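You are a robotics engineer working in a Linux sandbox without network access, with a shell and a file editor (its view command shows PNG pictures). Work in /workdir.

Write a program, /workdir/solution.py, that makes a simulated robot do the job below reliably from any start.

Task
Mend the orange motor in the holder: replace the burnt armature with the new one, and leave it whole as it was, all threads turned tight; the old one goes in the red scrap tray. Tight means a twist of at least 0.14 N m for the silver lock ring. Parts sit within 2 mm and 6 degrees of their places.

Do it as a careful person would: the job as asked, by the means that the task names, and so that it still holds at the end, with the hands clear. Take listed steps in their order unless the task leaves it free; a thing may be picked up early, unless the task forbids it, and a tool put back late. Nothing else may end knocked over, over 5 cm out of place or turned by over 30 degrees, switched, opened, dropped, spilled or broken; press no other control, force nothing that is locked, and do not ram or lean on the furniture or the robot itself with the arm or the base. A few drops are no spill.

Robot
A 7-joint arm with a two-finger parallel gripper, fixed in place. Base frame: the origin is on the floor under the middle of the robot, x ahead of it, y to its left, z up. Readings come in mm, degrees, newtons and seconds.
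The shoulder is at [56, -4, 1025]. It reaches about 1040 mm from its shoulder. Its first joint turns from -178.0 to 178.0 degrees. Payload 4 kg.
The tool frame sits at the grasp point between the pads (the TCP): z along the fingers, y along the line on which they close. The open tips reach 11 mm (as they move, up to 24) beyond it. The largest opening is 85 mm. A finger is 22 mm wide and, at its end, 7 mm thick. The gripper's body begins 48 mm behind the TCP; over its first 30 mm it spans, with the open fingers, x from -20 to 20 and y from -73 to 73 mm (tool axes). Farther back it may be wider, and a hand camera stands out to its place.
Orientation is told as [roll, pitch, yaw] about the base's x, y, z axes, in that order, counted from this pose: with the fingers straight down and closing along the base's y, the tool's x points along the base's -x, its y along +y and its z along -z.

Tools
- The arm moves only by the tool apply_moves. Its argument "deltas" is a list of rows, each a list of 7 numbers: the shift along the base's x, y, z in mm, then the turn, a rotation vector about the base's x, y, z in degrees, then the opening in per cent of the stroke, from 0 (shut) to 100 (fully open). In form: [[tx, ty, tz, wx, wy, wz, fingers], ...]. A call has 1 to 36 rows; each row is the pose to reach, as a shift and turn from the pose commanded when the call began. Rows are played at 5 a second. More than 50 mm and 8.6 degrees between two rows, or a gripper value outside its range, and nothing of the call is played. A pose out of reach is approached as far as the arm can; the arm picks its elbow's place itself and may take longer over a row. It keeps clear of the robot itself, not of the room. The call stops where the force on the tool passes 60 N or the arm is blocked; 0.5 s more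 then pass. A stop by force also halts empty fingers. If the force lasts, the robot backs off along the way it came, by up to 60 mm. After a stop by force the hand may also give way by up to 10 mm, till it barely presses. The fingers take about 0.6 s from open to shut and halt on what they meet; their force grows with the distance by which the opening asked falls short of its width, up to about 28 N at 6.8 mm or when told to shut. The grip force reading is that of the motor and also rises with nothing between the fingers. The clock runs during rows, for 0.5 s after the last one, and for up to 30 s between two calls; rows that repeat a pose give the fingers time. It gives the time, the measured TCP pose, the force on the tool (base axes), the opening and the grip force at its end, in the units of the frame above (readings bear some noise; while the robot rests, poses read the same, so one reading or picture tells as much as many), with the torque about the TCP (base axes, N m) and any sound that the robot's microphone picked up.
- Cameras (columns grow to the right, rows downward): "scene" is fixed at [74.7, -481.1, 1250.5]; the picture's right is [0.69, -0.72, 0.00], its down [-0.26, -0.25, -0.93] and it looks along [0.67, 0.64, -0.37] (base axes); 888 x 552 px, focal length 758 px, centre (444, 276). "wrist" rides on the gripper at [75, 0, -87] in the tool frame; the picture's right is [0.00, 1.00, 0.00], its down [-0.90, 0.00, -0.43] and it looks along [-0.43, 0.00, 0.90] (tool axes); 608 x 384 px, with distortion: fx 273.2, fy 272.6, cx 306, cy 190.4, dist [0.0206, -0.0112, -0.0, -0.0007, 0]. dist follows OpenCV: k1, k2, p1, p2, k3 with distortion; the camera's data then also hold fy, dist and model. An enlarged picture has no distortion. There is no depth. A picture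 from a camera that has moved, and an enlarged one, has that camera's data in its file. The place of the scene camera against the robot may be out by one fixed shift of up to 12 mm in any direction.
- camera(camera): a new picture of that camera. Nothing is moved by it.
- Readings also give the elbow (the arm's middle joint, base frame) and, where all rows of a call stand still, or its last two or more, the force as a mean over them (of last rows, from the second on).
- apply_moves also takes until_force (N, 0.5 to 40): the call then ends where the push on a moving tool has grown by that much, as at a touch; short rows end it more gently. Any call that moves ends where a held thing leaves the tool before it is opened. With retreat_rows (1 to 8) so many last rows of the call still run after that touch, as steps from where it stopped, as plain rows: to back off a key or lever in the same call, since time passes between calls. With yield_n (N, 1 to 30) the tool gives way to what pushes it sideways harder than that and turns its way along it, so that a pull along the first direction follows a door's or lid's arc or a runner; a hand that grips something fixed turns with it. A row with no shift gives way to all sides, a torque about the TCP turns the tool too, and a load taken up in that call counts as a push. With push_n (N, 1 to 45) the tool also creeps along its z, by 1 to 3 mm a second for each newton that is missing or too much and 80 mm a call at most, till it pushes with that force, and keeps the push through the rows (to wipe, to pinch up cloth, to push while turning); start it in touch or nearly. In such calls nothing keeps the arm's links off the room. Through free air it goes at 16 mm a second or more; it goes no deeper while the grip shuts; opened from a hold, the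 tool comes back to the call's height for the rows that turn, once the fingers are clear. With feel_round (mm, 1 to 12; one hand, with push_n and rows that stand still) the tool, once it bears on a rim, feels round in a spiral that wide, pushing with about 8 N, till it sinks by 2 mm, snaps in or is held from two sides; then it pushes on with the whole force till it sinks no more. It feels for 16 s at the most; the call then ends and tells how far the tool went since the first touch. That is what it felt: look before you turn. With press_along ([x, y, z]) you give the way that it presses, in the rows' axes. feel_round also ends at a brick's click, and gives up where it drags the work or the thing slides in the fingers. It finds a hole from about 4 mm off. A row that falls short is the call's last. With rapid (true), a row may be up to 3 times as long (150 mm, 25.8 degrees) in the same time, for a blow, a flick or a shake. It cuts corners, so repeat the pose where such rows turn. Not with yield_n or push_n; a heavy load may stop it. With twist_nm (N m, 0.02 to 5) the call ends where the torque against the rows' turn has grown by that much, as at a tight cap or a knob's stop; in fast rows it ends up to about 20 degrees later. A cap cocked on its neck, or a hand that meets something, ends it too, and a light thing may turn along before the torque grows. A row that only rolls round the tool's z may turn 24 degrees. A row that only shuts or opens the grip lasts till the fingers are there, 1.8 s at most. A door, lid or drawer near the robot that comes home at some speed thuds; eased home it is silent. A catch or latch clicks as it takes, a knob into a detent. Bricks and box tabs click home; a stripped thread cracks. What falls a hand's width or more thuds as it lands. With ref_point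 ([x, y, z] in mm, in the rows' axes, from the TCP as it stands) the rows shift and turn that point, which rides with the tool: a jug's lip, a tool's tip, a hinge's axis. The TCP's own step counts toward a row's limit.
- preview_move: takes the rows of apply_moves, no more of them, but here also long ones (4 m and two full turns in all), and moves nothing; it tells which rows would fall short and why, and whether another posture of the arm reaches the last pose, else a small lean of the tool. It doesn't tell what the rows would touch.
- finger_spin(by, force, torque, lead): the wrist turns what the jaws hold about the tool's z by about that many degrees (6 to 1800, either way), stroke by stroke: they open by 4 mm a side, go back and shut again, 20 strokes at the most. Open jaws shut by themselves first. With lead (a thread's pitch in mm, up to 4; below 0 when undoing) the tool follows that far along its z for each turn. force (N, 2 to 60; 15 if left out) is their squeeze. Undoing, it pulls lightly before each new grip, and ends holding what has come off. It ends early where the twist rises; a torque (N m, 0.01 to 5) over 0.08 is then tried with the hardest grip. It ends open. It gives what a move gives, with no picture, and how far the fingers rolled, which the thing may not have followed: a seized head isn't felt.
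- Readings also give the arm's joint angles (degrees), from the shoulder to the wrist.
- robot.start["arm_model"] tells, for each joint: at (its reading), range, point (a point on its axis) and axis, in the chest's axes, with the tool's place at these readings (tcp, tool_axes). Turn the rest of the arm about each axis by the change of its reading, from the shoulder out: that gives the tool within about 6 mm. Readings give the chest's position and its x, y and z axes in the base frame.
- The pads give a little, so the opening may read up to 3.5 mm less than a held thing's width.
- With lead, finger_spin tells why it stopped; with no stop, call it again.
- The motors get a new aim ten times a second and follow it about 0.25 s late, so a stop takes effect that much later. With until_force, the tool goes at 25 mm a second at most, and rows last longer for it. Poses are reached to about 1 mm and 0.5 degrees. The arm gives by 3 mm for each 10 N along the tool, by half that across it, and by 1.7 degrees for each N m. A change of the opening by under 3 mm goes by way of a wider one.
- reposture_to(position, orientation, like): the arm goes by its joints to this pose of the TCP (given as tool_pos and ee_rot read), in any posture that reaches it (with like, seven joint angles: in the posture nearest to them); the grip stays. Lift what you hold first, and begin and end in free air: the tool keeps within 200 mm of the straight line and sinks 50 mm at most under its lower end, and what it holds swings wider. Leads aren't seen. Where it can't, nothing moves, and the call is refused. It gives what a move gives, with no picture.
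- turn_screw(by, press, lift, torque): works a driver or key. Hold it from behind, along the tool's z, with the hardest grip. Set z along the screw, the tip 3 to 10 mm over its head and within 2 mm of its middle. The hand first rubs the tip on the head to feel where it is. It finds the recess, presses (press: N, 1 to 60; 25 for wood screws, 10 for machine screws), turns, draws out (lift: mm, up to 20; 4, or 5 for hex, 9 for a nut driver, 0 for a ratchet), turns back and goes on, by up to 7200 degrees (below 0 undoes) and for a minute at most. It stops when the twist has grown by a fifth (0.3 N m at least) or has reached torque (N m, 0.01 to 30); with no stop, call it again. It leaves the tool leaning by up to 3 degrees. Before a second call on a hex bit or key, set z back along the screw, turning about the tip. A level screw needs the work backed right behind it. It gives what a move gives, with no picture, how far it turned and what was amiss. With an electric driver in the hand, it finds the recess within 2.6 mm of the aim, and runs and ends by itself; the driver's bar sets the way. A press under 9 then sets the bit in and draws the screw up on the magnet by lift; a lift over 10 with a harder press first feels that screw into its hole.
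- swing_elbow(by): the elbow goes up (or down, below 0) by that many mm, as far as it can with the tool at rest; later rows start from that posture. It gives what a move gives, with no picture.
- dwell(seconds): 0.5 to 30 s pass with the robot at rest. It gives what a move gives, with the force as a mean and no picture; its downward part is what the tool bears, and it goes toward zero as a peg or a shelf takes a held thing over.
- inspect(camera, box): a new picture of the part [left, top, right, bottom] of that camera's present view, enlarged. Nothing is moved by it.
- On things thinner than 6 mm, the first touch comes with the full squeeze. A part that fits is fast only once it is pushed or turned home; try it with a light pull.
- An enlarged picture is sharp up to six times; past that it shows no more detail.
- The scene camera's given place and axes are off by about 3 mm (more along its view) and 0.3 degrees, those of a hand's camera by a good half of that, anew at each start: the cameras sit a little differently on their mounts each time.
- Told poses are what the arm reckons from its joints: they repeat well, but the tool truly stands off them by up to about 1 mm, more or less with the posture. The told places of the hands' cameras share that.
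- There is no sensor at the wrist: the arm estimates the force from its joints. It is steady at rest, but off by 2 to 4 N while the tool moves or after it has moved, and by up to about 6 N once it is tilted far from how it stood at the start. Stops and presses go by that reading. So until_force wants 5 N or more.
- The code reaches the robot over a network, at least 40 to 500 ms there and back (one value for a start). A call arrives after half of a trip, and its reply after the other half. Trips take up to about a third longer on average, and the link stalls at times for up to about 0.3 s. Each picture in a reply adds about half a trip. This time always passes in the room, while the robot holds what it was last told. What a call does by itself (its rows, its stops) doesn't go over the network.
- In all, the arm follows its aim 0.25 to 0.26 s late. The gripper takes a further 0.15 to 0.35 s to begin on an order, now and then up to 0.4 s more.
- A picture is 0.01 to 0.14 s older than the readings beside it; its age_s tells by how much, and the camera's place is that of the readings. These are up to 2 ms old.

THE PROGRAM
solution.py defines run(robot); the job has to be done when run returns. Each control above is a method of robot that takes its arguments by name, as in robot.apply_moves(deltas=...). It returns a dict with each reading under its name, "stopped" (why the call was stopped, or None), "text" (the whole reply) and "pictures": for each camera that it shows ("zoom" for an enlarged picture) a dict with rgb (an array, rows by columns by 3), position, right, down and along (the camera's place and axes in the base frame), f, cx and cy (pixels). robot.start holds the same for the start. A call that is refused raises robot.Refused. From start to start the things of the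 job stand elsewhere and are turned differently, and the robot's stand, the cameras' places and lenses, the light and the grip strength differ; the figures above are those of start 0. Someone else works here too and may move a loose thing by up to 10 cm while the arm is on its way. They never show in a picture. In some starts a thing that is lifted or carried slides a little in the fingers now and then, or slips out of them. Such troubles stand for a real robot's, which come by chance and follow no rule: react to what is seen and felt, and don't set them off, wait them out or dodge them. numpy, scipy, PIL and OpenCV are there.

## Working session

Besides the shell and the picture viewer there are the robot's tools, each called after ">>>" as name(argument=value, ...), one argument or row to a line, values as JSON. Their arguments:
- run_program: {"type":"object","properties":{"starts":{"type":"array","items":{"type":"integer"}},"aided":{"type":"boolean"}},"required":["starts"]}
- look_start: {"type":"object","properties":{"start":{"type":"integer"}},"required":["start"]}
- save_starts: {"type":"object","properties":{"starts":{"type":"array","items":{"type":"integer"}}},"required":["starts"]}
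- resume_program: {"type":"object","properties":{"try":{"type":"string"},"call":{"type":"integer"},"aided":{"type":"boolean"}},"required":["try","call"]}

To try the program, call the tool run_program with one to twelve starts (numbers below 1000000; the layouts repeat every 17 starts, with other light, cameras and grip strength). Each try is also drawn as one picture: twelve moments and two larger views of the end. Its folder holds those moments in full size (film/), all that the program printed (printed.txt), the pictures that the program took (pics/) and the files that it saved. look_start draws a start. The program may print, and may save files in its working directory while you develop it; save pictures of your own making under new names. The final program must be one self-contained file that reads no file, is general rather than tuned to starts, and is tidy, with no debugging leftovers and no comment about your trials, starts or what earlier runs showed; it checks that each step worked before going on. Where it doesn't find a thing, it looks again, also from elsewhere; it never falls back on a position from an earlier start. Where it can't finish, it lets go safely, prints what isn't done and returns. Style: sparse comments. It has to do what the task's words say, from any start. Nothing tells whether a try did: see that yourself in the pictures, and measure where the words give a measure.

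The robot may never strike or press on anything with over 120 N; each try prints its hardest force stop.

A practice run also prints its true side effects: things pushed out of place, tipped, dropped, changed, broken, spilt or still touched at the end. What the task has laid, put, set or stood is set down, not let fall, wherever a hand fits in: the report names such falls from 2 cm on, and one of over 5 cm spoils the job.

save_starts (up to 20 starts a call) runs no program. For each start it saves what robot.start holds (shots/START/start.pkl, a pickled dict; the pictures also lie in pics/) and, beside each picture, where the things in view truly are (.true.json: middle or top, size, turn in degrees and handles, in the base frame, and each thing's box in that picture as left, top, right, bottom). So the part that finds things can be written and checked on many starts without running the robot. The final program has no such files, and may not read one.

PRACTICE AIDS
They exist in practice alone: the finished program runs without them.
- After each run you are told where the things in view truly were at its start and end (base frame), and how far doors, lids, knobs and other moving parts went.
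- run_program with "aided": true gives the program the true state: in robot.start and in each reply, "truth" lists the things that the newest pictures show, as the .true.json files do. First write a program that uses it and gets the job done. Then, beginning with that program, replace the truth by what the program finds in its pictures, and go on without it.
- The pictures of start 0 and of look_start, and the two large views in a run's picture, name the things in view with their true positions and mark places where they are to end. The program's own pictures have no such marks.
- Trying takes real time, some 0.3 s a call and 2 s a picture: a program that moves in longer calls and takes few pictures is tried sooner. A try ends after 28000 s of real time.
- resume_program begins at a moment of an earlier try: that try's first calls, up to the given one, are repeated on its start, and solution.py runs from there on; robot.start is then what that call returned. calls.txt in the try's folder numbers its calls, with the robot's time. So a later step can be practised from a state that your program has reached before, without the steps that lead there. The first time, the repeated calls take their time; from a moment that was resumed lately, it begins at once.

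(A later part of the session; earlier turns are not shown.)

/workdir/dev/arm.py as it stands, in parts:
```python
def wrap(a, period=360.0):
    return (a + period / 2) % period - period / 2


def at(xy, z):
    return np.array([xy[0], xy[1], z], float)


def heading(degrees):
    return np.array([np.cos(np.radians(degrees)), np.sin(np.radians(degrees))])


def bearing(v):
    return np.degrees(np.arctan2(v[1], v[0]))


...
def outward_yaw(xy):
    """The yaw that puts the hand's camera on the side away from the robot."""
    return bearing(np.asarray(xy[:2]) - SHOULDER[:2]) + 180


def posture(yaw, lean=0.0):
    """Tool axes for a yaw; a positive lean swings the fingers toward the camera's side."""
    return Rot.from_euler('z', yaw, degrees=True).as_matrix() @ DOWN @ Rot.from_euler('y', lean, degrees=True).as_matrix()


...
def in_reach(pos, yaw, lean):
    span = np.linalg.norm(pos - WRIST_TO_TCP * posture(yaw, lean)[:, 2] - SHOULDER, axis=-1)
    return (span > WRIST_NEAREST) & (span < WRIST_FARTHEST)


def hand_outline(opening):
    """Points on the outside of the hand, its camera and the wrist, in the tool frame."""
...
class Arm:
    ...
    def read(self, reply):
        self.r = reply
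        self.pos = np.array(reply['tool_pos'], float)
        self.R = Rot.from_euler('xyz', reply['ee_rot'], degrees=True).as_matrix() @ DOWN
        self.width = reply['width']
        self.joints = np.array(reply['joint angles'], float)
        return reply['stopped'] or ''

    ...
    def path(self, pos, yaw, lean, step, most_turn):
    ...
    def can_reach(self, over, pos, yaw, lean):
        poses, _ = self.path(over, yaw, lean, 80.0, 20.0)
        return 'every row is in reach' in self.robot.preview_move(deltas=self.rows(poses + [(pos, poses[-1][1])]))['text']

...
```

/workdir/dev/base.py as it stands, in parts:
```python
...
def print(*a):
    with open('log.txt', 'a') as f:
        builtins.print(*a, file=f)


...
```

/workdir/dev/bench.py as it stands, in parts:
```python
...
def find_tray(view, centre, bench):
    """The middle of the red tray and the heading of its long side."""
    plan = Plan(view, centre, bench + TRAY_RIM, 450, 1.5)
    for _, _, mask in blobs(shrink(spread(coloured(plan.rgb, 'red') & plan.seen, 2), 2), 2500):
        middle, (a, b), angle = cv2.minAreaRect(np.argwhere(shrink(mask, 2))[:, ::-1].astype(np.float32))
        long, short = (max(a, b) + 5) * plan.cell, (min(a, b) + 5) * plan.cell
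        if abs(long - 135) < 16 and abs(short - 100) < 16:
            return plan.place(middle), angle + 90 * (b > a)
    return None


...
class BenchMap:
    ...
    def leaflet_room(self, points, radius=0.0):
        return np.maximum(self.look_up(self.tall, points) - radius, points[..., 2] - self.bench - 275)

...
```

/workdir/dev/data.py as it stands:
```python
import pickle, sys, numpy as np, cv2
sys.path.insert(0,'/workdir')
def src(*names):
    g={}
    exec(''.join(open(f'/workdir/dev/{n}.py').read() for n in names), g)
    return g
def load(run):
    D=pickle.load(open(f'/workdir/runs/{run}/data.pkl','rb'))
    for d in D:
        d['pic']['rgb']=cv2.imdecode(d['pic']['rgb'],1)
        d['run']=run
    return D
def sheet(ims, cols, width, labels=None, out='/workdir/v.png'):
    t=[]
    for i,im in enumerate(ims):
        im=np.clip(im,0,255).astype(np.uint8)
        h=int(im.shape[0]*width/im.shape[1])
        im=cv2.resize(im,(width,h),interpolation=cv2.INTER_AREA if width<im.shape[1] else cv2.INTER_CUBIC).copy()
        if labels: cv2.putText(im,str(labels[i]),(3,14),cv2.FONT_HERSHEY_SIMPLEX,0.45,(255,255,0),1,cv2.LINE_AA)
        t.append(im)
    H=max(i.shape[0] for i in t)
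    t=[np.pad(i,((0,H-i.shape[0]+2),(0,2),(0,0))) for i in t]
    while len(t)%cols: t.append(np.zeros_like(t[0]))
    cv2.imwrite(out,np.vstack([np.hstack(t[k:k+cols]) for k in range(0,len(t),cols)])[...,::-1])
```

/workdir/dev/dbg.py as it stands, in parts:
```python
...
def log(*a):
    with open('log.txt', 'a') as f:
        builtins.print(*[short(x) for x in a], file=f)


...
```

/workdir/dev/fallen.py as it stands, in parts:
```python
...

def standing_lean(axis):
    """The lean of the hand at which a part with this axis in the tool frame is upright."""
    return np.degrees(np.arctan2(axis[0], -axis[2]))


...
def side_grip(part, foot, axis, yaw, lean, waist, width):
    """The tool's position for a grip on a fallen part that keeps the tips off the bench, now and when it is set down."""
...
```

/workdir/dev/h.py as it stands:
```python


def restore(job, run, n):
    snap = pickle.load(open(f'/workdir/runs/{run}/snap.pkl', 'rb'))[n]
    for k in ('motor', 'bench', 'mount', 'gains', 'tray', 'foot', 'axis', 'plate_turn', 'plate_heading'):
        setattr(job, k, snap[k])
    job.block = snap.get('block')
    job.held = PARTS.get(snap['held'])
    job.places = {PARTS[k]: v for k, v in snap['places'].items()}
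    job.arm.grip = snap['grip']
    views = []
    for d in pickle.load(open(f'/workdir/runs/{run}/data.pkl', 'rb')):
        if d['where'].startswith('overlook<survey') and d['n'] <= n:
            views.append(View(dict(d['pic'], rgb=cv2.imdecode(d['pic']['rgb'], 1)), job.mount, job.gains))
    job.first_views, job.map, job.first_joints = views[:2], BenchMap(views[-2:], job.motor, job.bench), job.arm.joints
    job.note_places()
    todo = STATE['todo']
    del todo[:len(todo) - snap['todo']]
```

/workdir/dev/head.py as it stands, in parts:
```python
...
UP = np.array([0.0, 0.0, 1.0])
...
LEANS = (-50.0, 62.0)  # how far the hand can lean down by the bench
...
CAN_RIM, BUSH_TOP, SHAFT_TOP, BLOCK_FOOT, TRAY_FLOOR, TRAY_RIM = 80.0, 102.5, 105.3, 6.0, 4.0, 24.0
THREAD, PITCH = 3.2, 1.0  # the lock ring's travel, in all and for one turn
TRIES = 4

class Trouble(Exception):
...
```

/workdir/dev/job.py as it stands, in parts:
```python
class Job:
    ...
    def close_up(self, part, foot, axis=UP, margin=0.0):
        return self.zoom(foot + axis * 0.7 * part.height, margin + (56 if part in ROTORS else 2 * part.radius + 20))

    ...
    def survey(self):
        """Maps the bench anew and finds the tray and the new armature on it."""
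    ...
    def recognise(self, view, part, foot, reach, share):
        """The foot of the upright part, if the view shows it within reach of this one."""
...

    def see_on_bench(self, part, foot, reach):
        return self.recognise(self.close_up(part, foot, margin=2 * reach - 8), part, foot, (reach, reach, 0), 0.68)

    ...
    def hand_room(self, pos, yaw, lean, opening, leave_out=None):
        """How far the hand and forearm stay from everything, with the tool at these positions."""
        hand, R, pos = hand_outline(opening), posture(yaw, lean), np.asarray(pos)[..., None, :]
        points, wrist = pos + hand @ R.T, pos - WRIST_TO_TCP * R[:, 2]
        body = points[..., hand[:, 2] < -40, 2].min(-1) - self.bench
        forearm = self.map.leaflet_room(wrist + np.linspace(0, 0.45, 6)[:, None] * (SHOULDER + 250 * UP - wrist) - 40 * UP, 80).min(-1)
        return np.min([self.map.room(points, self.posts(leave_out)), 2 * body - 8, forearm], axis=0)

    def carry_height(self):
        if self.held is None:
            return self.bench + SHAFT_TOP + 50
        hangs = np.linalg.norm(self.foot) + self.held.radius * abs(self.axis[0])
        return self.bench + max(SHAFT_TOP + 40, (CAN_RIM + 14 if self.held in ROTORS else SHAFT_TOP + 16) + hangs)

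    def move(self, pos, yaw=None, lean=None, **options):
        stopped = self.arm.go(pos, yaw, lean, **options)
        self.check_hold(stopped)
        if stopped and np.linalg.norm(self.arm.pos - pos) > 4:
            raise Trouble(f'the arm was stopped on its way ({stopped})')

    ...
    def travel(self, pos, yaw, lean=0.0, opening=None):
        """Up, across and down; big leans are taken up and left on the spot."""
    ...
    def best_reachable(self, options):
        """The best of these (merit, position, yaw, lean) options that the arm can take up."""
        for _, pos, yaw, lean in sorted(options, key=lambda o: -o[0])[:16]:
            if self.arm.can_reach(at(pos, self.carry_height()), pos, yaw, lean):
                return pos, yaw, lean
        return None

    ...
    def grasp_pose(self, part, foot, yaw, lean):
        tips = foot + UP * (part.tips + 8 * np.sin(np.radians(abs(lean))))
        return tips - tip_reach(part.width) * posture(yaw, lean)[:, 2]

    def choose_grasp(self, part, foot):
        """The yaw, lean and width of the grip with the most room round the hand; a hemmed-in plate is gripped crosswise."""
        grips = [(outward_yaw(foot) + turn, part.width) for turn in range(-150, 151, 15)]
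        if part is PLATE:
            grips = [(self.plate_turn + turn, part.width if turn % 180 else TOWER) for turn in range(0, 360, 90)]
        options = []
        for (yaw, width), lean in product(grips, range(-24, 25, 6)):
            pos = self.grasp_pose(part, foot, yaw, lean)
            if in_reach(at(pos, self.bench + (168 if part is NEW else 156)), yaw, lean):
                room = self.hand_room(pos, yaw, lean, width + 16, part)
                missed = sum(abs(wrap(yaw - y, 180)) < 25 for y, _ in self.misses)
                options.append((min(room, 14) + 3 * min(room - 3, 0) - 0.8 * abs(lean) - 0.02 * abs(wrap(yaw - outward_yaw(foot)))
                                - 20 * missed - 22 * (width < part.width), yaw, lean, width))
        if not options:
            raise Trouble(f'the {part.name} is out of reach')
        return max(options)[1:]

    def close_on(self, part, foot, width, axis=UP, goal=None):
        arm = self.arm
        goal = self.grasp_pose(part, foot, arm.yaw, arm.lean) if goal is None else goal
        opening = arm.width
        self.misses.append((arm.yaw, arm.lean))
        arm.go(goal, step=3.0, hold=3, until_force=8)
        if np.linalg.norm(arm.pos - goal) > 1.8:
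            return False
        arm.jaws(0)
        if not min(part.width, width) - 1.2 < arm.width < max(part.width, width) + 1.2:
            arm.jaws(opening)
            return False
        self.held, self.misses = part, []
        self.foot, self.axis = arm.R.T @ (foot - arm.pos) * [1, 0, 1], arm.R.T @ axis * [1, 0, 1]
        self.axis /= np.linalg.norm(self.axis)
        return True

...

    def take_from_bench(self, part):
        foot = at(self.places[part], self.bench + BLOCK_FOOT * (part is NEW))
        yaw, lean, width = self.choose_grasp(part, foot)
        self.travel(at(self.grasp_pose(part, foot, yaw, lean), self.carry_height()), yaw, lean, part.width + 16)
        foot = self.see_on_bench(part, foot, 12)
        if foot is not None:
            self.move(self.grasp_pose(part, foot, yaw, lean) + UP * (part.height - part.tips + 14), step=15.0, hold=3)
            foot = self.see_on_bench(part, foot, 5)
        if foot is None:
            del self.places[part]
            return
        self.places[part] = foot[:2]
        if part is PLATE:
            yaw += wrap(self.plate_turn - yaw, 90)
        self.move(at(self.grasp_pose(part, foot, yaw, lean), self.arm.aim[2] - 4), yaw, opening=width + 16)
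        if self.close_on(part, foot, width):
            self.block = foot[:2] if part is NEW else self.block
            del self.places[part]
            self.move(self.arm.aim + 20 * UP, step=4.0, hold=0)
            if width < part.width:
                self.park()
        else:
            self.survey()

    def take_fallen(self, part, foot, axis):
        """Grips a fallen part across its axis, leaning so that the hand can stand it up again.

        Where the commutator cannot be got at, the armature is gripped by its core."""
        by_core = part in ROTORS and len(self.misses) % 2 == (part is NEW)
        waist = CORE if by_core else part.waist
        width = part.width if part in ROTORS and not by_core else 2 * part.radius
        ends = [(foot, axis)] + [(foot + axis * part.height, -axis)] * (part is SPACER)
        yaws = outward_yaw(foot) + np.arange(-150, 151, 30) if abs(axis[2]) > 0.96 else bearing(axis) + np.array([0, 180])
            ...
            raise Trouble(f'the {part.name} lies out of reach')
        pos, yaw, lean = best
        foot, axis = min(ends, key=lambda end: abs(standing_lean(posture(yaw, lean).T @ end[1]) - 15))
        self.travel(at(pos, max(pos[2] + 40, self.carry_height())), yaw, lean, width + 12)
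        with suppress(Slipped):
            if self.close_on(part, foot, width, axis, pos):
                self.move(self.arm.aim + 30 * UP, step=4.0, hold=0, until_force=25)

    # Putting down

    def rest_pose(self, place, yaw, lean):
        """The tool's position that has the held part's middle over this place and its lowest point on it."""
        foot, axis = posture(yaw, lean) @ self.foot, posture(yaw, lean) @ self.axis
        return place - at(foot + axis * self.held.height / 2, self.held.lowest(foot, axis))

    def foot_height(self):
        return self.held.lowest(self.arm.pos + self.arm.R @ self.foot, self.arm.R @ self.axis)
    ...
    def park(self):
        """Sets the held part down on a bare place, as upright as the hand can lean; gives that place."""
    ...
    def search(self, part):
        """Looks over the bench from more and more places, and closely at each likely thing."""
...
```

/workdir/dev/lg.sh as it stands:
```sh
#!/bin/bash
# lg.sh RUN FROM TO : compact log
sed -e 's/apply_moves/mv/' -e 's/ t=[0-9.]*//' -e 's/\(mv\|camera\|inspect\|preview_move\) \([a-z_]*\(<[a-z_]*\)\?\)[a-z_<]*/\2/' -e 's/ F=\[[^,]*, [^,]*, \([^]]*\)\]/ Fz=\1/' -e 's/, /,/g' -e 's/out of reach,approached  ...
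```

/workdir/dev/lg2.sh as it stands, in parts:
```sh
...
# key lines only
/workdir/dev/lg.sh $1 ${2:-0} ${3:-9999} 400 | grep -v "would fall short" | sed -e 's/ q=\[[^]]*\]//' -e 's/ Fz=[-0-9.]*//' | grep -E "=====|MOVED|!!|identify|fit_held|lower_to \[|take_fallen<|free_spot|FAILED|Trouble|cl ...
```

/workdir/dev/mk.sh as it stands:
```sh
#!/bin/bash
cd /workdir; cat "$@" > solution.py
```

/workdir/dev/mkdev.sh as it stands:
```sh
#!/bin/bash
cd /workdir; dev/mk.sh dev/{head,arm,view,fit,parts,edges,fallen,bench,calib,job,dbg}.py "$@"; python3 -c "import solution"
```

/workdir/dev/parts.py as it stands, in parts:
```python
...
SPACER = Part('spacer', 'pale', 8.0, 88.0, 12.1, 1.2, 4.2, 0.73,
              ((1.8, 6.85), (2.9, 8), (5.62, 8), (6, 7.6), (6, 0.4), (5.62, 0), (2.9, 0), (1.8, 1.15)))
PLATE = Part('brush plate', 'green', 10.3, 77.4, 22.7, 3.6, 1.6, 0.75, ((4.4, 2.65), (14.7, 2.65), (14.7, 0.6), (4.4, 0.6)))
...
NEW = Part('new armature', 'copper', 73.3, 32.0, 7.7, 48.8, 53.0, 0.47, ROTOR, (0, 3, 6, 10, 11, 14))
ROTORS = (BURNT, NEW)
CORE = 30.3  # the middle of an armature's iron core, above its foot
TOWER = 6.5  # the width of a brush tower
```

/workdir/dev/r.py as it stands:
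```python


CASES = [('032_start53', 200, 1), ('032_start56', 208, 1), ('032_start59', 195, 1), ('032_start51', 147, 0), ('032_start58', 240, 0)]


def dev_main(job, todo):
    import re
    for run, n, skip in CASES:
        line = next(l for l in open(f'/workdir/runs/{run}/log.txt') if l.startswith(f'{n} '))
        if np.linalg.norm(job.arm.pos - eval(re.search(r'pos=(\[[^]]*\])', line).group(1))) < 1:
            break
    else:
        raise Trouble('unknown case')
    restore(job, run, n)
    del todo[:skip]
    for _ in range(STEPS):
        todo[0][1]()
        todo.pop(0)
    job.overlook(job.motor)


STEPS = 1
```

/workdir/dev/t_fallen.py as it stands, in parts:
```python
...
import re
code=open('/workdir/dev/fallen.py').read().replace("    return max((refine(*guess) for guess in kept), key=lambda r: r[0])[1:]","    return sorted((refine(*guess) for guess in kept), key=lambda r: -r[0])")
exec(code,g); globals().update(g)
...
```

```bash
cd /workdir && dev/lg.sh 033_start53 22 45 200 | sed -e 's/ q=\[[^]]*\]//' | cut -c1-170; python3 - <<'E'
import sys; sys.path.insert(0,'dev')
from data import *
d=load('033_start53')
ims=[x['pic']['rgb'] for x in d if 22<x['n']<30][:3]
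sheet(ims,3,420)
E
```

```text
22 overlook<survey [brush plate]
   > choose_grasp ['brush plate'] [111.0,0,6.5]
23 travel<take_from_bench [brush plate] pos=[626.4,43.7,914.6] rot=[-0.1,0.0,110.9] Fz=-0.4 w=38.5
24 see_on_bench<take_from_bench [brush plate]
   > fit_outline ['brush plate'] [[626.31,43.77,759.77],0.67]
   > tower_heading [] 111.0
25 take_from_bench<install [brush plate] pos=[626.3,44.3,807.7] rot=[-0.1,0.0,110.9] Fz=0.4 w=38.5
26 see_on_bench<take_from_bench [brush plate]
   > fit_outline ['brush plate'] [[625.93,43.4,759.77],0.49]
27 rise<travel [brush plate] pos=[626.3,44.0,914.9] rot=[-0.2,0.0,110.9] Fz=-1.3 w=38.5
28 travel<overlook [brush plate] pos=[449.1,98.4,1051.4] rot=[0.3,25.1,-168.2] Fz=-2.4 w=85.3
29 overlook<survey [brush plate]
30 travel<overlook [brush plate] pos=[475.3,-28.8,1051.4] rot=[0.2,25.0,-168.2] Fz=0.7 w=85.3
31 overlook<survey [brush plate]
   > clues ['brush plate'] [[624.51,46.09,759.77],[580.51,105.09,831.77],[625.01,46.59,759.77],[558.51,-123.41,759.77],[559.01,-120.41,759.77]]
32 travel<hover_by [brush plate] pos=[584.9,42.9,914.0] rot=[0.0,12.1,-175.1] Fz=1.0 w=40.3
33 examine<search [brush plate]
34 examine<search [brush plate] pos=[580.6,87.4,914.3] rot=[0.0,12.1,-175.1] Fz=0.4 w=40.3
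35 examine<search [brush plate]
   > fit_fallen ['brush plate'] [[625.61,43.68,758.76],[0.03,0.03,1.0],0.75]
   > identify ['brush plate'] [[625.61,43.68,758.76],[0.03,0.03,1.0]]
36 see_on_bench<recover [brush plate]
   > fit_outline ['brush plate'] [[625.91,43.91,759.77],0.71]
   > tower_heading [] 110.0
   > choose_grasp ['brush plate'] [110.0,0,6.5]
37 travel<take_from_bench [brush plate] pos=[625.8,44.0,914.7] rot=[0.2,-0.2,110.1] Fz=1.3 w=38.5
38 see_on_bench<take_from_bench [brush plate]
   > fit_outline ['brush plate'] [[626.29,44.06,759.77],0.67]
   > tower_heading [] 111.0
39 take_from_bench<install [brush plate] pos=[626.8,43.8,807.9] rot=[0.2,-0.2,110.1] Fz=-0.5 w=38.5
40 see_on_bench<take_from_bench [brush plate]
   > fit_outline ['brush plate'] [[626.06,43.46,759.77],0.49]
41 rise<travel [brush plate] pos=[626.9,43.8,915.5] rot=[0.1,-0.2,110.1] Fz=0.4 w=38.5
42 travel<overlook [brush plate] pos=[449.4,98.5,1051.3] rot=[-0.1,24.9,-168.2] Fz=0.7 w=84.8
43 overlook<survey [brush plate]
44 travel<overlook [brush plate] pos=[475.3,-28.9,1051.5] rot=[-0.1,24.9,-168.2] Fz=1.1 w=84.8
45 overlook<survey [brush plate]
```

View /workdir/v.png

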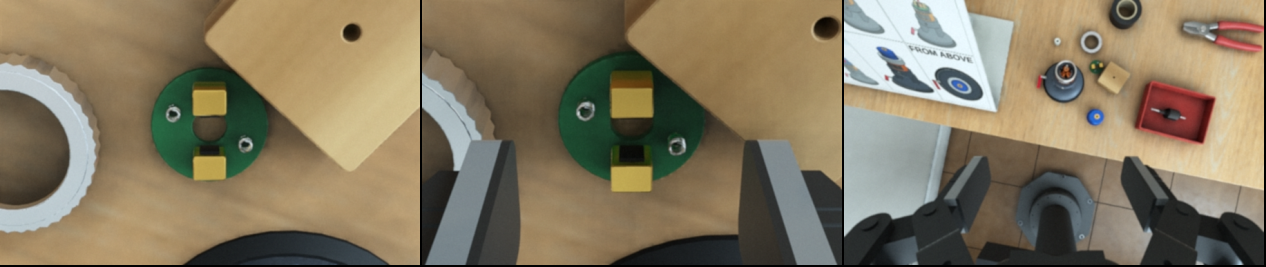

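```bash
cd /workdir && python3 - <<'E'
p='dev/job.py'; s=open(p).read()
def rep(a,b,n=1):
    global s
    assert s.count(a)==n,(a,s.count(a))
    s=s.replace(a,b)
a=s.index('    def choose_grasp('); b=s.index('    def close_on(')
s=s[:a]+'''    def is_askew(self, part, yaw):
        """Whether this grip is one that serves only to shift the plate, and not to fit it."""
        return part is PLATE and abs(wrap(self.plate_turn - 90 - yaw, 180)) > 8

    def choose_grasp(self, part, foot):
        """The yaw, lean and opening, within reach, with the most room round the hand."""
        options = []
        for turn, lean, spare in product(range(-180, 180, 15), range(-24, 25, 6), (16, 8)):
            yaw = turn + (self.plate_turn if part is PLATE else outward_yaw(foot))
            pos, off = self.grasp_pose(part, foot, yaw, lean), abs(wrap(yaw - outward_yaw(foot)))
            if (off < 151 or part is PLATE) and in_reach(at(pos, self.bench + (168 if part is NEW else 156)), yaw, lean):
                room = self.hand_room(pos, yaw, lean, part.width + spare, part)
                missed = sum(abs(wrap(yaw - y, 180)) < 25 for y, _ in self.misses)
                merit = min(room, 14) + 3 * min(room - 3, 0) - 0.8 * abs(lean) - 0.02 * off + 0.75 * spare
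                options.append((merit - 20 * missed - 18 * self.is_askew(part, yaw), yaw, lean, part.width + spare))
        if not options:
            raise Trouble(f'the {part.name} is out of reach')
        return max(options)[1:]

'''+s[b:]
a=s.index('    def take_from_bench('); b=s.index('    def take_fallen(')
s=s[:a]+'''    def take_from_bench(self, part):
        """Takes a standing part up; a plate that can only be gripped askew is moved to a free place instead."""
        foot = at(self.places[part], self.bench + BLOCK_FOOT * (part is NEW))
        yaw, lean, opening = self.choose_grasp(part, foot)
        askew = self.is_askew(part, yaw)
        self.travel(at(self.grasp_pose(part, foot, yaw, lean), self.carry_height()), yaw, lean, part.width + 16)
        foot = self.see_on_bench(part, foot, 12)
        if foot is not None:
            self.move(self.grasp_pose(part, foot, yaw, lean) + UP * (part.height - part.tips + 14), step=15.0, hold=3)
            foot = self.see_on_bench(part, foot, 5, 0.55)
        if foot is None:
            del self.places[part]
            return
        self.places[part] = foot[:2]
        if part is PLATE and not askew:
            yaw += wrap(self.plate_turn - 90 - yaw, 180)
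        self.move(at(self.grasp_pose(part, foot, yaw, lean), self.arm.aim[2] - 4), yaw, opening=opening)
        if self.close_on(part, foot, TOWER if askew else part.width):
            self.block = foot[:2] if part is NEW else self.block
            del self.places[part]
            self.move(self.arm.aim + 20 * UP, step=4.0, hold=0)
            if askew:
                self.park()
        else:
            self.survey()

'''+s[b:]
rep('''    def see_on_bench(self, part, foot, reach):
        return self.recognise(self.close_up(part, foot, margin=2 * reach - 8), part, foot, (reach, reach, 0), 0.68)''','''    def see_on_bench(self, part, foot, reach, share=0.68):
        return self.recognise(self.close_up(part, foot, margin=2 * reach - 8), part, foot, (reach, reach, 0), share)''')
rep('''if not min(part.width, width) - 1.2 < arm.width < max(part.width, width) + 1.2:''','''if not min(part.width, width) - 1.2 < arm.width < max(part.width, width) + 1.4:''')
open(p,'w').write(s)
E
dev/mkdev.sh dev/h.py dev/r.py
```

```text
(no output)
```

>>> resume_program(
  try="032_start53",
  call=200,
  aided=true,
)

```text
start 53: the program ran to its end; ended at 617 s after 42 calls; force stops 0; side effects: none; picture: runs/034_start53/film.png
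truly, at the start (base frame, mm): new armature middle [605.0, 8.0, 802.0], turned -119.0 degrees; blue end bell middle [580.0, 105.0, 851.0], turned -90.0 degrees; silver lock ring middle [580.0, 105.0, 840.0], turned -90.0 degrees; red scrap tray top [560.0, -130.0, 764.0], turned -93.0 degrees; beech block middle [605.0, 8.0, 770.0], turned -111.0 degrees; motor leaflet middle [584.0, 442.0, 893.0], turned -89.0 degrees; insulating tape middle [745.0, 10.0, 769.0], turned 90.0 degrees; red scrap tray middle [560.0, -130.0, 772.0], turned -93.0 degrees
truly, at the end (base frame, mm): new armature middle [580.0, 105.0, 829.0], turned -109.0 degrees; green brush plate middle [580.0, 105.0, 843.0], turned -91.0 degrees; cream shaft spacer middle [660.0, 135.0, 764.0], turned -91.0 degrees; blue end bell middle [521.0, 26.0, 771.0], turned -91.0 degrees; silver lock ring middle [671.0, 66.0, 765.0], turned -2.0 degrees; burnt armature middle [557.0, -118.0, 775.0], turned 176.0 degrees; red scrap tray top [560.0, -131.0, 764.0], turned -93.0 degrees; beech block middle [605.0, 8.0, 770.0], turned -111.0 degrees; red scrap tray middle [560.0, -131.0, 772.0], turned -93.0 degrees; insulating tape middle [745.0, 10.0, 769.0], turned 90.0 degrees; motor leaflet middle [584.0, 442.0, 893.0], turned -89.0 degrees
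```

```bash
cd /workdir && r=$(ls runs | tail -1); dev/lg.sh $r 0 99 260 | grep -E "choose_grasp|close_on|TOUCH|MOVED|fit_held|tower|DONE" | sed -e 's/ q=\[[^]]*\]//' | tail -n +2 | cut -c1-190
```

```text
   > choose_grasp ['brush plate'] [260.0,0,38.7]
   > tower_heading [] 111.0
   > tower_heading [] 110.0
6 close_on<take_from_bench [brush plate] pos=[626.0,43.6,787.0] rot=[-0.1,-0.2,-100.0] Fz=0.1 w=39.3
7 close_on<take_from_bench [brush plate] pos=[626.1,43.6,787.1] rot=[-0.1,-0.2,-100.0] Fz=-0.1 w=8.1
   > fit_held brush plate shift [-0.38,0.58,-1.72] pitch -2.76 match 0.66
15 lower_to<park [brush plate] pos=[667.9,-45.0,787.5] rot=[0.1,2.3,-168.5] Fz=1.6 w=8.1 !! stopped in row 15: TOUCH HELD brush plate [1.2,0.4,21.6] tilt 3
16 let_go<park [brush plate] pos=[668.0,-44.9,787.5] rot=[0.1,2.4,-168.5] Fz=1.0 w=22.1 MOVED brush plate [671.0,-45.0,765.0] yaw -169.0 tilt 0
   > tower_heading [] 13.0
   > choose_grasp ['brush plate'] [103.0,0,38.7]
   > tower_heading [] 12.0
   > tower_heading [] 12.0
25 close_on<take_from_bench [brush plate] pos=[671.2,-45.6,786.9] rot=[0.2,0.1,102.2] Fz=-0.9 w=39.3
26 close_on<take_from_bench [brush plate] pos=[671.3,-45.7,786.9] rot=[0.2,0.1,102.2] Fz=-0.9 w=23.1
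   > fit_held brush plate shift [-0.16,0.56,0.14] pitch 0.78 match 0.99
32 lower_to<fit_in [brush plate] pos=[580.9,105.8,864.4] rot=[0.1,0.1,179.8] Fz=2.5 w=23.1 !! stopped in row 24: TOUCH HELD brush plate [-0.9,0.8,21.4] tilt 0
   > tower_heading [] 89.0
DONE
```

>>> resume_program(
  try="032_start56",
  call=208,
  aided=true,
)

```text
start 56: the program ran to its end; ended at 631 s after 110 calls; force stops 0; side effects: none; picture: runs/035_start56/film.png
truly, at the start (base frame, mm): new armature middle [658.0, -46.0, 802.0], turned -81.0 degrees; blue end bell middle [580.0, 55.0, 851.0], turned -90.0 degrees; silver lock ring middle [580.0, 55.0, 840.0], turned -90.0 degrees; red scrap tray top [560.0, -180.0, 764.0], turned -93.0 degrees; red scrap tray middle [560.0, -180.0, 772.0], turned -93.0 degrees; beech block middle [658.0, -46.0, 770.0], turned -73.0 degrees; pliers middle [753.0, -248.0, 768.0], turned 94.0 degrees; insulating tape middle [745.0, -40.0, 769.0], turned 90.0 degrees
truly, at the end (base frame, mm): new armature middle [580.0, 55.0, 829.0], turned -41.0 degrees; green brush plate middle [580.0, 56.0, 843.0], turned -90.0 degrees; cream shaft spacer middle [500.0, 6.0, 764.0], turned -105.0 degrees; blue end bell middle [680.0, 65.0, 771.0], turned -90.0 degrees; silver lock ring middle [549.0, -44.0, 765.0], turned -74.0 degrees; burnt armature middle [561.0, -169.0, 775.0], turned 177.0 degrees; red scrap tray top [560.0, -181.0, 764.0], turned -93.0 degrees; beech block middle [659.0, -46.0, 770.0], turned -72.0 degrees; red scrap tray middle [560.0, -181.0, 772.0], turned -93.0 degrees; motor leaflet middle [583.0, 373.0, 893.0], turned -86.0 degrees; insulating tape middle [745.0, -40.0, 769.0], turned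 90.0 degrees
truly, parts that move: flat parts box lid turns from 0 (shut) to 170 (open) degrees: -0 at the start, -0 to -0 on the way, -0 at the end
```

>>> resume_program(
  try="032_start51",
  call=147,
  aided=true,
)

```text
start 51: the program ran to its end; ended at 834 s after 117 calls; force stops 0; side effects: scrap tray was pushed out of place; picture: runs/036_start51/film.png
truly, at the start (base frame, mm): new armature middle [665.0, 44.0, 802.0], turned -102.0 degrees; blue end bell middle [730.0, 105.0, 851.0], turned -90.0 degrees; silver lock ring middle [730.0, 105.0, 840.0], turned -90.0 degrees; red scrap tray top [710.0, -130.0, 764.0], turned -93.0 degrees
truly, at the end (base frame, mm): new armature middle [665.0, 44.0, 802.0], turned -102.0 degrees; green brush plate middle [691.0, -15.0, 765.0], turned -6.0 degrees; cream shaft spacer middle [630.0, -14.0, 764.0], turned -44.0 degrees; blue end bell middle [640.0, 135.0, 771.0], turned -164.0 degrees; silver lock ring middle [750.0, 5.0, 765.0], turned -89.0 degrees; burnt armature middle [721.0, -160.0, 775.0], turned 119.0 degrees; red scrap tray top [686.0, -118.0, 764.0], turned -61.0 degrees; beech block middle [665.0, 44.0, 770.0], turned -94.0 degrees; red scrap tray middle [686.0, -118.0, 772.0], turned -61.0 degrees; insulating tape middle [895.0, 10.0, 769.0], turned 90.0 degrees; motor leaflet middle [741.0, 425.0, 893.0], turned -88.0 degrees
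truly, parts that move: flat parts box lid turns from 0 (shut) to 170 (open) degrees: -0 at the start, -0 to -0 on the way, -0 at the end
```

>>> resume_program(
  try="032_start58",
  call=240,
  aided=true,
)

```text
start 58: the program ran to its end; ended at 757 s after 48 calls; force stops 0; side effects: none; picture: runs/037_start58/film.png
truly, at the start (base frame, mm): new armature middle [748.0, 34.0, 802.0], turned -115.0 degrees; blue end bell middle [680.0, 105.0, 851.0], turned -90.0 degrees; silver lock ring middle [680.0, 105.0, 840.0], turned -90.0 degrees; red scrap tray top [660.0, -130.0, 764.0], turned -93.0 degrees; red scrap tray middle [660.0, -130.0, 772.0], turned -93.0 degrees
truly, at the end (base frame, mm): new armature middle [680.0, 106.0, 829.0], turned -94.0 degrees; green brush plate middle [590.0, 156.0, 765.0], turned -80.0 degrees; cream shaft spacer middle [669.0, -4.0, 764.0], turned -166.0 degrees; blue end bell middle [620.0, 25.0, 771.0], turned -90.0 degrees; silver lock ring middle [771.0, 176.0, 765.0], turned 28.0 degrees; burnt armature middle [664.0, -115.0, 775.0], turned 177.0 degrees; red scrap tray top [661.0, -131.0, 764.0], turned -93.0 degrees; beech block middle [751.0, 33.0, 770.0], turned -110.0 degrees; red scrap tray middle [661.0, -131.0, 772.0], turned -93.0 degrees; insulating tape middle [845.0, 10.0, 769.0], turned 90.0 degrees; motor leaflet middle [674.0, 463.0, 893.0], turned -91.0 degrees
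truly, parts that move: flat parts box lid turns from 0 (shut) to 170 (open) degrees: -0 at the start, -0 to -0 on the way, -0 at the end
```

```bash
cd /workdir && for r in $(ls runs | tail -3); do echo "== $r"; dev/lg.sh $r 0 299 260 | grep -E "choose_grasp|close_on|TOUCH|fit_held|identify|DONE|Trouble" | sed -e 's/ q=\[[^]]*\]//' -e 's/ Fz=[-0-9.]*//' | cut -c1-170; done
```

```text
== 035_start56
   > choose_grasp ['brush plate'] [-105.0,0,38.7]
   > identify ['brush plate'] [[652.74,-89.67,758.5],[0.03,0.1,0.99]]
   > choose_grasp ['brush plate'] [-105.0,0,38.7]
   > identify ['brush plate'] [[652.91,-89.45,759.54],[0.0,0.03,1.0]]
   > choose_grasp ['brush plate'] [-105.0,0,38.7]
   > identify ['brush plate'] [[652.97,-89.46,759.04],[-0.07,0.05,1.0]]
   > choose_grasp ['brush plate'] [-105.0,0,38.7]
   > identify ['brush plate'] [[653.04,-89.45,760.21],[-0.1,-0.04,0.99]]
   > choose_grasp ['brush plate'] [-105.0,0,38.7]
   > identify ['brush plate'] [[652.91,-89.51,759.89],[-0.1,0.0,0.99]]
   > choose_grasp ['brush plate'] [-105.0,0,38.7]
76 close_on<take_from_bench [brush plate] pos=[652.4,-89.4,787.4] rot=[-0.2,-0.2,-105.0] w=38.4
77 close_on<take_from_bench [brush plate] pos=[652.5,-89.3,787.8] rot=[-0.2,-0.2,-105.0] w=8.2
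   > fit_held brush plate shift [0.53,-0.55,0.94] pitch 0.66 match 0.67
85 lower_to<park [brush plate] pos=[680.6,-133.9,787.7] rot=[0.0,-0.2,-173.1] w=8.2 !! stopped in row 14: TOUCH HELD brush plate [-1.6,0.9,22.7] tilt 1
   > choose_grasp ['brush plate'] [97.0,0,38.7]
95 close_on<take_from_bench [brush plate] pos=[680.2,-133.9,787.1] rot=[0.0,-0.2,96.9] w=39.1
96 close_on<take_from_bench [brush plate] pos=[680.2,-134.0,787.1] rot=[0.0,-0.2,96.9] w=22.8
   > fit_held brush plate shift [0.23,-0.36,-0.13] pitch 0.01 match 1.0
102 lower_to<fit_in [brush plate] pos=[580.3,56.4,864.7] rot=[0.0,-0.2,179.7] w=22.8 !! stopped in row 24: TOUCH HELD brush plate [-0.2,0.4,21.7] tilt 0
DONE
== 036_start51
   > identify ['burnt armature'] [[760.65,-166.39,774.76],[-0.94,-0.35,0.0]]
21 close_on<take_fallen [burnt armature] pos=[727.6,-179.0,817.4] rot=[0.0,0.2,20.7] w=35.3
22 close_on<take_fallen [burnt armature] pos=[727.8,-179.0,806.7] rot=[-0.1,0.2,20.7] w=35.3 !! stopped in row 8: TOUCH
   > identify ['burnt armature'] [[760.9,-166.88,773.8],[-0.94,-0.35,0.0]]
34 close_on<take_fallen [burnt armature] pos=[696.7,-190.8,815.7] rot=[-0.1,-35.9,20.9] w=19.3
35 close_on<take_fallen [burnt armature] pos=[696.6,-191.1,789.9] rot=[-0.2,-36.0,21.0] w=19.3 MOVED burnt armature [727.0,-174.0,775.0] yaw 110.0 tilt 90 MOVED tray [718
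36 close_on<take_fallen [burnt armature] pos=[696.5,-190.8,790.1] rot=[0.1,-36.1,20.7] w=14.0 MOVED tray [708.0,-123.0,772.0] yaw -82.0 tilt 0
37 close_on<take_fallen [burnt armature] pos=[696.3,-190.6,789.8] rot=[0.2,-36.1,20.6] w=20.0 MOVED burnt armature [726.0,-171.0,775.0] yaw 115.0 tilt 90 MOVED tray [707.
   > identify ['burnt armature'] [[759.9,-154.45,775.34],[-0.88,-0.47,0.0]]
46 close_on<take_fallen [burnt armature] pos=[734.3,-168.0,816.8] rot=[-0.1,11.7,-152.2] w=34.7
47 close_on<take_fallen [burnt armature] pos=[735.4,-168.7,805.5] rot=[0.4,11.9,-152.2] w=34.7 !! stopped in row 8: TOUCH
   > identify ['burnt armature'] [[758.94,-154.52,773.3],[-0.91,-0.42,0.0]]
58 close_on<take_fallen [burnt armature] pos=[696.7,-184.1,817.3] rot=[0.1,39.8,-155.1] w=19.6
59 close_on<take_fallen [burnt armature] pos=[696.3,-183.5,789.5] rot=[0.0,39.9,-155.1] w=20.0 MOVED burnt armature [726.0,-167.0,775.0] yaw 115.0 tilt 90 MOVED tray [707
60 close_on<take_fallen [burnt armature] pos=[696.4,-183.6,789.7] rot=[-0.3,40.0,-155.5] w=14.4 MOVED burnt armature [725.0,-165.0,775.0] yaw 120.0 tilt 90 MOVED tray [70
61 close_on<take_fallen [burnt armature] pos=[696.5,-183.4,789.4] rot=[-0.4,40.1,-155.5] w=20.0 MOVED burnt armature [724.0,-162.0,775.0] yaw 119.0 tilt 90 MOVED tray [70
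   > identify ['burnt armature'] [[756.88,-143.2,775.33],[-0.87,-0.49,0.0]]
71 close_on<take_fallen [burnt armature] pos=[728.3,-159.1,818.3] rot=[0.2,-24.0,29.0] w=35.3
72 close_on<take_fallen [burnt armature] pos=[727.8,-159.5,790.9] rot=[0.2,-24.0,29.0] w=35.3 MOVED burnt armature [723.0,-157.0,775.0] yaw 120.0 tilt 90 MOVED tray [698.
73 close_on<take_fallen [burnt armature] pos=[727.8,-159.6,791.3] rot=[0.1,-24.0,29.1] w=25.2 MOVED burnt armature [722.0,-161.0,775.0] yaw 119.0 tilt 90 MOVED tray [687.
74 close_on<take_fallen [burnt armature] pos=[727.8,-159.5,791.1] rot=[0.1,-24.0,29.1] w=35.3
   > identify ['burnt armature'] [[754.11,-142.11,773.76],[-0.87,-0.49,0.0]]
86 close_on<take_fallen [burnt armature] pos=[693.6,-176.1,818.3] rot=[-0.2,40.0,-150.8] w=20.0
87 close_on<take_fallen [burnt armature] pos=[694.3,-176.4,809.2] rot=[0.2,40.2,-150.6] w=20.0 !! stopped in row 6: TOUCH
   > identify ['burnt armature'] [[754.72,-141.97,774.44],[-0.87,-0.49,0.0]]
96 close_on<take_fallen [burnt armature] pos=[723.9,-159.8,817.4] rot=[0.0,-0.1,29.8] w=35.3
97 close_on<take_fallen [burnt armature] pos=[724.0,-159.3,788.2] rot=[-0.1,-0.1,29.8] w=35.3
98 close_on<take_fallen [burnt armature] pos=[724.0,-159.4,788.5] rot=[-0.2,-0.1,29.8] w=25.2 MOVED tray [686.0,-118.0,773.0] yaw -61.0 tilt 1
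99 close_on<take_fallen [burnt armature] pos=[724.0,-159.3,788.4] rot=[-0.2,-0.1,29.8] w=34.7
   > identify ['burnt armature'] [[753.32,-140.04,774.5],[-0.87,-0.5,0.0]]
107 close_on<take_fallen [burnt armature] pos=[701.1,-169.9,817.6] rot=[0.0,0.0,-150.3] w=20.0
108 close_on<take_fallen [burnt armature] pos=[701.6,-170.4,807.9] rot=[0.2,0.3,-150.4] w=20.0 !! stopped in row 8: TOUCH
DONE
== 037_start58
   > identify ['new armature'] None
   > identify ['new armature'] None
   > identify ['new armature'] [[719.9,68.53,793.41],[0.94,-0.33,0.0]]
19 close_on<take_fallen [new armature] pos=[772.0,50.8,817.5] rot=[0.1,12.1,161.0] w=19.2
20 close_on<take_fallen [new armature] pos=[772.2,50.4,809.2] rot=[0.1,12.1,161.0] w=19.2
21 close_on<take_fallen [new armature] pos=[772.2,50.5,809.4] rot=[0.1,12.1,160.5] w=7.2 MOVED new armature [754.0,57.0,791.0] yaw -110.0 tilt 90
   > fit_held new armature shift [-0.74,-0.04,-0.09] pitch 0.69 match 0.45
31 lower_to<fit_in [new armature] pos=[664.0,102.3,871.5] rot=[179.5,77.8,9.3] w=7.2 !! stopped in row 23: TOUCH HELD new armature [-21.8,-0.8,13.1] tilt 0
   > fit_held new armature shift [0.2,-0.37,-0.07] pitch -0.25 match 0.44
35 lower_to<fit_in [new armature] pos=[664.0,102.3,871.0] rot=[179.4,77.7,9.1] w=7.2 !! stopped in row 6: TOUCH HELD new armature [-22.3,-0.8,12.9] tilt 1
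   > fit_held new armature shift [-0.17,-0.44,-0.0] pitch -0.01 match 0.41
39 lower_to<fit_in [new armature] pos=[663.5,102.2,850.7] rot=[-179.6,77.7,10.0] w=7.2 !! stopped in row 21: TOUCH HELD new armature [-21.9,-1.0,12.5] tilt 1
   > fit_held new armature shift [4.63,0.54,0.21] pitch -4.77 match 0.52
DONE
```

```bash
cd /workdir && dev/lg.sh 035_start56 0 76 260 | grep -E "fit_outline|tower" | sed 's/   > //' | paste -s | cut -c1-1500;  python3 - <<'E'
import sys; sys.path.insert(0,'dev')
from data import *
d=load('035_start56')
ims=[x['pic']['rgb'] for x in d if 'take_from_bench' in x['where']][:3]
d=load('036_start51')
ims+=[x['pic']['rgb'] for x in d if 'examine' in x['where']][:2]
sheet(ims,5,300)
E
python3 - <<'E'
import re,glob,collections,numpy as np
S=collections.defaultdict(list)
for f in glob.glob('/workdir/runs/0[123][0-9]_start*/log.txt'):
    L=open(f).read().split('\n')
    for i,l in enumerate(L[:-1]):
        if 'inspect see_on_bench<take_from_bench' in l:
            m=re.search(r"fit_outline \['([a-z ]+)'\] \[\[.*\], ([0-9.]+)\]",L[i+1])
            if m: S[m.group(1)].append(float(m.group(2)))
C={'lock ring':.68,'end bell':.8,'spacer':.73,'brush plate':.75,'new armature':.47}
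for k,v in S.items(): print(k,len(v),np.round(np.sort(v)[:22]/C[k],2).tolist())
E
```

```text
fit_outline ['brush plate'] [[652.33,-89.34,759.97],0.61]	tower_heading [] 75.0	fit_outline ['brush plate'] [[652.41,-89.11,759.97],0.41]	fit_outline ['brush plate'] [[652.97,-89.29,759.97],0.76]	tower_heading [] 75.0	fit_outline ['brush plate'] [[652.29,-89.14,759.97],0.61]	tower_heading [] 75.0	fit_outline ['brush plate'] [[652.37,-89.14,759.97],0.41]	fit_outline ['brush plate'] [[652.99,-89.52,759.97],0.77]	tower_heading [] 75.0	fit_outline ['brush plate'] [[652.46,-89.15,759.97],0.6]	tower_heading [] 75.0	fit_outline ['brush plate'] [[652.54,-89.37,759.97],0.4]	fit_outline ['brush plate'] [[652.82,-89.31,759.97],0.76]	tower_heading [] 75.0	fit_outline ['brush plate'] [[652.44,-89.31,759.97],0.61]	tower_heading [] 75.0	fit_outline ['brush plate'] [[652.37,-89.16,759.97],0.41]	fit_outline ['brush plate'] [[652.82,-89.53,759.97],0.76]	tower_heading [] 75.0	fit_outline ['brush plate'] [[652.52,-89.45,759.97],0.62]	tower_heading [] 75.0	fit_outline ['brush plate'] [[652.52,-89.45,759.97],0.4]	fit_outline ['brush plate'] [[652.69,-89.59,759.97],0.76]	tower_heading [] 75.0	fit_outline ['brush plate'] [[652.54,-89.44,759.97],0.61]	tower_heading [] 75.0	fit_outline ['brush plate'] [[652.61,-89.21,759.97],0.41]	tower_heading [] 74.0
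new armature 102 [0.91, 0.94, 0.94, 0.94, 0.96, 0.96, 0.96, 0.96, 0.96, 0.98, 0.98, 0.98, 0.98, 0.98, 0.98, 1.0, 1.0, 1.0, 1.0, 1.0, 1.0, 1.0]
brush plate 174 [0.53, 0.53, 0.55, 0.55, 0.55, 0.55, 0.65, 0.65, 0.65, 0.65, 0.65, 0.67, 0.67, 0.73, 0.77, 0.79, 0.79, 0.79, 0.8, 0.8, 0.81, 0.81]
spacer 85 [0.32, 0.89, 0.9, 0.93, 0.93, 0.93, 0.95, 0.96, 0.96, 0.96, 0.96, 0.96, 0.97, 0.97, 0.97, 0.97, 0.97, 0.97, 0.97, 0.99, 0.99, 0.99]
end bell 82 [0.02, 0.02, 0.92, 0.94, 0.94, 0.95, 0.95, 0.95, 0.95, 0.95, 0.95, 0.96, 0.96, 0.96, 0.96, 0.98, 0.98, 0.98, 0.98, 0.98, 0.98, 0.98]
lock ring 76 [0.84, 0.87, 0.88, 0.9, 0.91, 0.94, 0.94, 0.94, 0.94, 0.96, 0.96, 0.96, 0.96, 0.97, 0.97, 0.97, 0.99, 0.99, 0.99, 0.99, 1.0, 1.0]
```

View /workdir/v.png

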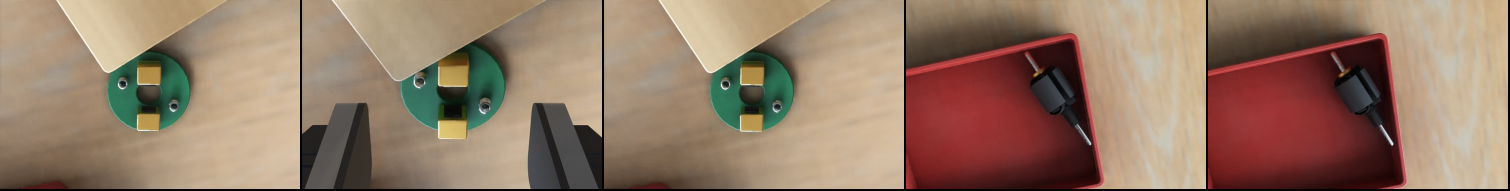

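```bash
cd /workdir && python3 - <<'E'
p='dev/job.py'; s=open(p).read()
def rep(a,b,n=1):
    global s
    assert s.count(a)==n,(a,s.count(a))
    s=s.replace(a,b)
rep('self.see_on_bench(part, foot, 5, 0.55)','self.see_on_bench(part, foot, 5, 0.45)')
a=s.index('    def take_fallen('); b=s.index('    # Putting down')
s=s[:a]+'''    def tray_room(self, points):
        """How far these points are within the tray's walls."""
        middle, long_side = self.tray
        sides = np.abs((points[..., :2] - middle) @ np.column_stack([heading(long_side), heading(long_side + 90)]))
        return (np.array(TRAY_SIZE) / 2 - 2.5 - sides).min(-1)

    def fallen_grips(self, part, foot, axis, by_core):
        """The (merit, position, yaw, lean, width) of the grips across a fallen part's axis from which the hand can stand it up."""
        waist = CORE if by_core else part.waist
        width = part.width if part in ROTORS and not by_core else 2 * part.radius
        to_fit = part is NEW and not by_core
        leans = (-40, 92) if to_fit else (-180, 180) if part in ROTORS else LEANS
        yaws = outward_yaw(foot) + np.arange(-150, 151, 30) if abs(axis[2]) > 0.96 else bearing(axis) + np.array([0, 180])
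        in_tray = self.tray and self.tray_room(foot + axis * part.height / 2) > 0
        for (foot, axis), yaw, lean in product(either_end(part, foot, axis), yaws, (-47, -36, -24, -12, 0, 12, 24, 40, 55)):
            yaw = outward_yaw(foot) + np.clip(wrap(yaw - outward_yaw(foot)), -168, 168)
            pos, hold = side_grip(part, foot, axis, yaw, lean, waist, width)
            hand = pos + hand_outline(width + 12) @ posture(yaw, lean).T
            if self.map.leaflet_room(hand).min() < -10 or in_tray and np.any((self.tray_room(hand) < 0) & (hand[:, 2] < self.bench + TRAY_RIM)):
                continue
            wanted = standing_lean(posture(yaw, lean).T @ axis)
            short = min(abs(wanted - np.clip(wanted, *leans)), 60 if axis[2] > -0.6 else 180)
            room = self.hand_room(pos, yaw, lean, width + 12, part)
            missed = sum(abs(wrap(yaw - y)) + abs(lean - n) < 20 for y, n in self.misses)
            if in_reach(pos, yaw, lean) and in_reach(at(pos, self.carry_height()), yaw, lean):
                yield (2 * hold + 2 * min(room, 8) + 8 * min(room - 2, 0) - 0.6 * short - 0.15 * abs(wanted) * to_fit
                       - 0.1 * abs(lean) - 0.03 * abs(wrap(yaw - outward_yaw(foot))) - 15 * missed), pos, yaw, lean, width

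    def take_fallen(self, part, foot, axis):
        """An armature is gripped by its commutator and by its core in turn, till one of them can be got at."""
        by_core = part in ROTORS and len(self.misses) % 2 == (part is NEW)
        best = self.best_reachable(self.fallen_grips(part, foot, axis, by_core))
        if best is None and part in ROTORS:
            best = self.best_reachable(self.fallen_grips(part, foot, axis, not by_core))
        if best is None:
            raise Trouble(f'the {part.name} lies where the fingers cannot get at it')
        pos, yaw, lean, width = best
        foot, axis = min(either_end(part, foot, axis), key=lambda end: abs(standing_lean(posture(yaw, lean).T @ end[1]) - 15))
        self.travel(at(pos, max(pos[2] + 40, self.carry_height())), yaw, lean, width + 12)
        with suppress(Slipped):
            if self.close_on(part, foot, width, axis, pos):
                self.move(self.arm.aim + 30 * UP, step=4.0, hold=0, until_force=25)

'''+s[b:]
rep('''        """The best of these (merit, position, yaw, lean) options that the arm can take up."""
        for _, pos, yaw, lean in sorted(options, key=lambda o: -o[0])[:16]:
            if self.arm.can_reach(at(pos, self.carry_height()), pos, yaw, lean):
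                return pos, yaw, lean
''','''        """The best of these (merit, position, yaw, lean, ...) options that the arm can take up, without its merit."""
        for _, pos, yaw, lean, *more in sorted(options, key=lambda o: -o[0])[:16]:
            if self.arm.can_reach(at(pos, self.carry_height()), pos, yaw, lean):
                return pos, yaw, lean, *more
''')
open(p,'w').write(s)
p='dev/fallen.py'; s=open(p).read()
rep('''def standing_lean(axis):''','''def either_end(part, foot, axis):
    """The ways to tell a part's foot and axis; the spacer is alike at both ends."""
    return [(foot, axis)] + [(foot + axis * part.height, -axis)] * (part is SPACER)


def standing_lean(axis):''')
open(p,'w').write(s)
p='dev/head.py'; s=open(p).read()
rep('''TRIES = 4''','''TRAY_SIZE = (135.0, 100.0)
TRIES = 4''')
open(p,'w').write(s)
p='dev/bench.py'; s=open(p).read()
rep('''        long, short = (max(a, b) + 5) * plan.cell, (min(a, b) + 5) * plan.cell
        if abs(long - 135) < 16 and abs(short - 100) < 16:''','''        if np.allclose((np.array([max(a, b), min(a, b)]) + 5) * plan.cell, TRAY_SIZE, atol=16):''')
open(p,'w').write(s)
E
dev/mkdev.sh dev/h.py dev/r.py; python3 - <<'E'
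import sys; sys.path.insert(0,'/workdir/dev')
from data import *
import glob
g=src('head','arm','view','fit','parts','edges','fallen','bench','calib','job'); globals().update(g)
for run in sorted(glob.glob('/workdir/runs/03[12]_start*'))[::2]:
    d=load(run.split('/')[-1]); x=d[-1]
    if x['tray']: print(np.round(x['tray'][0]-x['truth']['tray']['centre'][:2],1), round(wrap(x['tray'][1]-x['truth']['tray']['yaw'],180),1),end='; ')
E
```

```text
[-1.2  1.9] -0.2; [0.1 1.9] -0.0; [-1.2  2.6] -0.1; [0.5 2.6] -0.1; [-0.2 -0. ] -0.0; [-0.1  1.8] -0.4; [0.5 3.9] 0.7; [0.5 1.3] 0.4; [1.5 2.9] 0.3; [1.3 2.7] -0.4; 
```

>>> resume_program(
  try="032_start51",
  call=147,
  aided=true,
)

```text
start 51: the program ran to its end; ended at 403 s after 26 calls; force stops 0; side effects: armature burnt was dropped, not set down; picture: runs/038_start51/film.png
truly, at the start (base frame, mm): new armature middle [665.0, 44.0, 802.0], turned -102.0 degrees; blue end bell middle [730.0, 105.0, 851.0], turned -90.0 degrees; silver lock ring middle [730.0, 105.0, 840.0], turned -90.0 degrees; red scrap tray top [710.0, -130.0, 764.0], turned -93.0 degrees
truly, at the end (base frame, mm): new armature middle [665.0, 44.0, 802.0], turned -102.0 degrees; green brush plate middle [691.0, -15.0, 765.0], turned -6.0 degrees; cream shaft spacer middle [630.0, -14.0, 764.0], turned -44.0 degrees; blue end bell middle [640.0, 135.0, 771.0], turned -164.0 degrees; silver lock ring middle [750.0, 5.0, 765.0], turned -89.0 degrees; burnt armature middle [726.0, -181.0, 775.0], turned 111.0 degrees; red scrap tray top [717.0, -132.0, 764.0], turned -93.0 degrees; beech block middle [665.0, 44.0, 770.0], turned -94.0 degrees; red scrap tray middle [717.0, -132.0, 772.0], turned -93.0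 degrees; insulating tape middle [895.0, 10.0, 769.0], turned 90.0 degrees; motor leaflet middle [741.0, 425.0, 893.0], turned -88.0 degrees
truly, parts that move: flat parts box lid turns from 0 (shut) to 170 (open) degrees: -0 at the start, -0 to -0 on the way, -0 at the end
```

```bash
cd /workdir && for r in $(ls runs | tail -1); do echo "== $r"; dev/lg.sh $r 0 299 260 | grep -E "choose_grasp|close_on|TOUCH|fit_held|identify|DONE|Trouble" | sed -e 's/ q=\[[^]]*\]//' -e 's/ Fz=[-0-9.]*//' | cut -c1-170; done
```

```text
== 038_start51
   > identify ['burnt armature'] [[760.66,-166.69,774.5],[-0.94,-0.35,0.0]]
DONE
```

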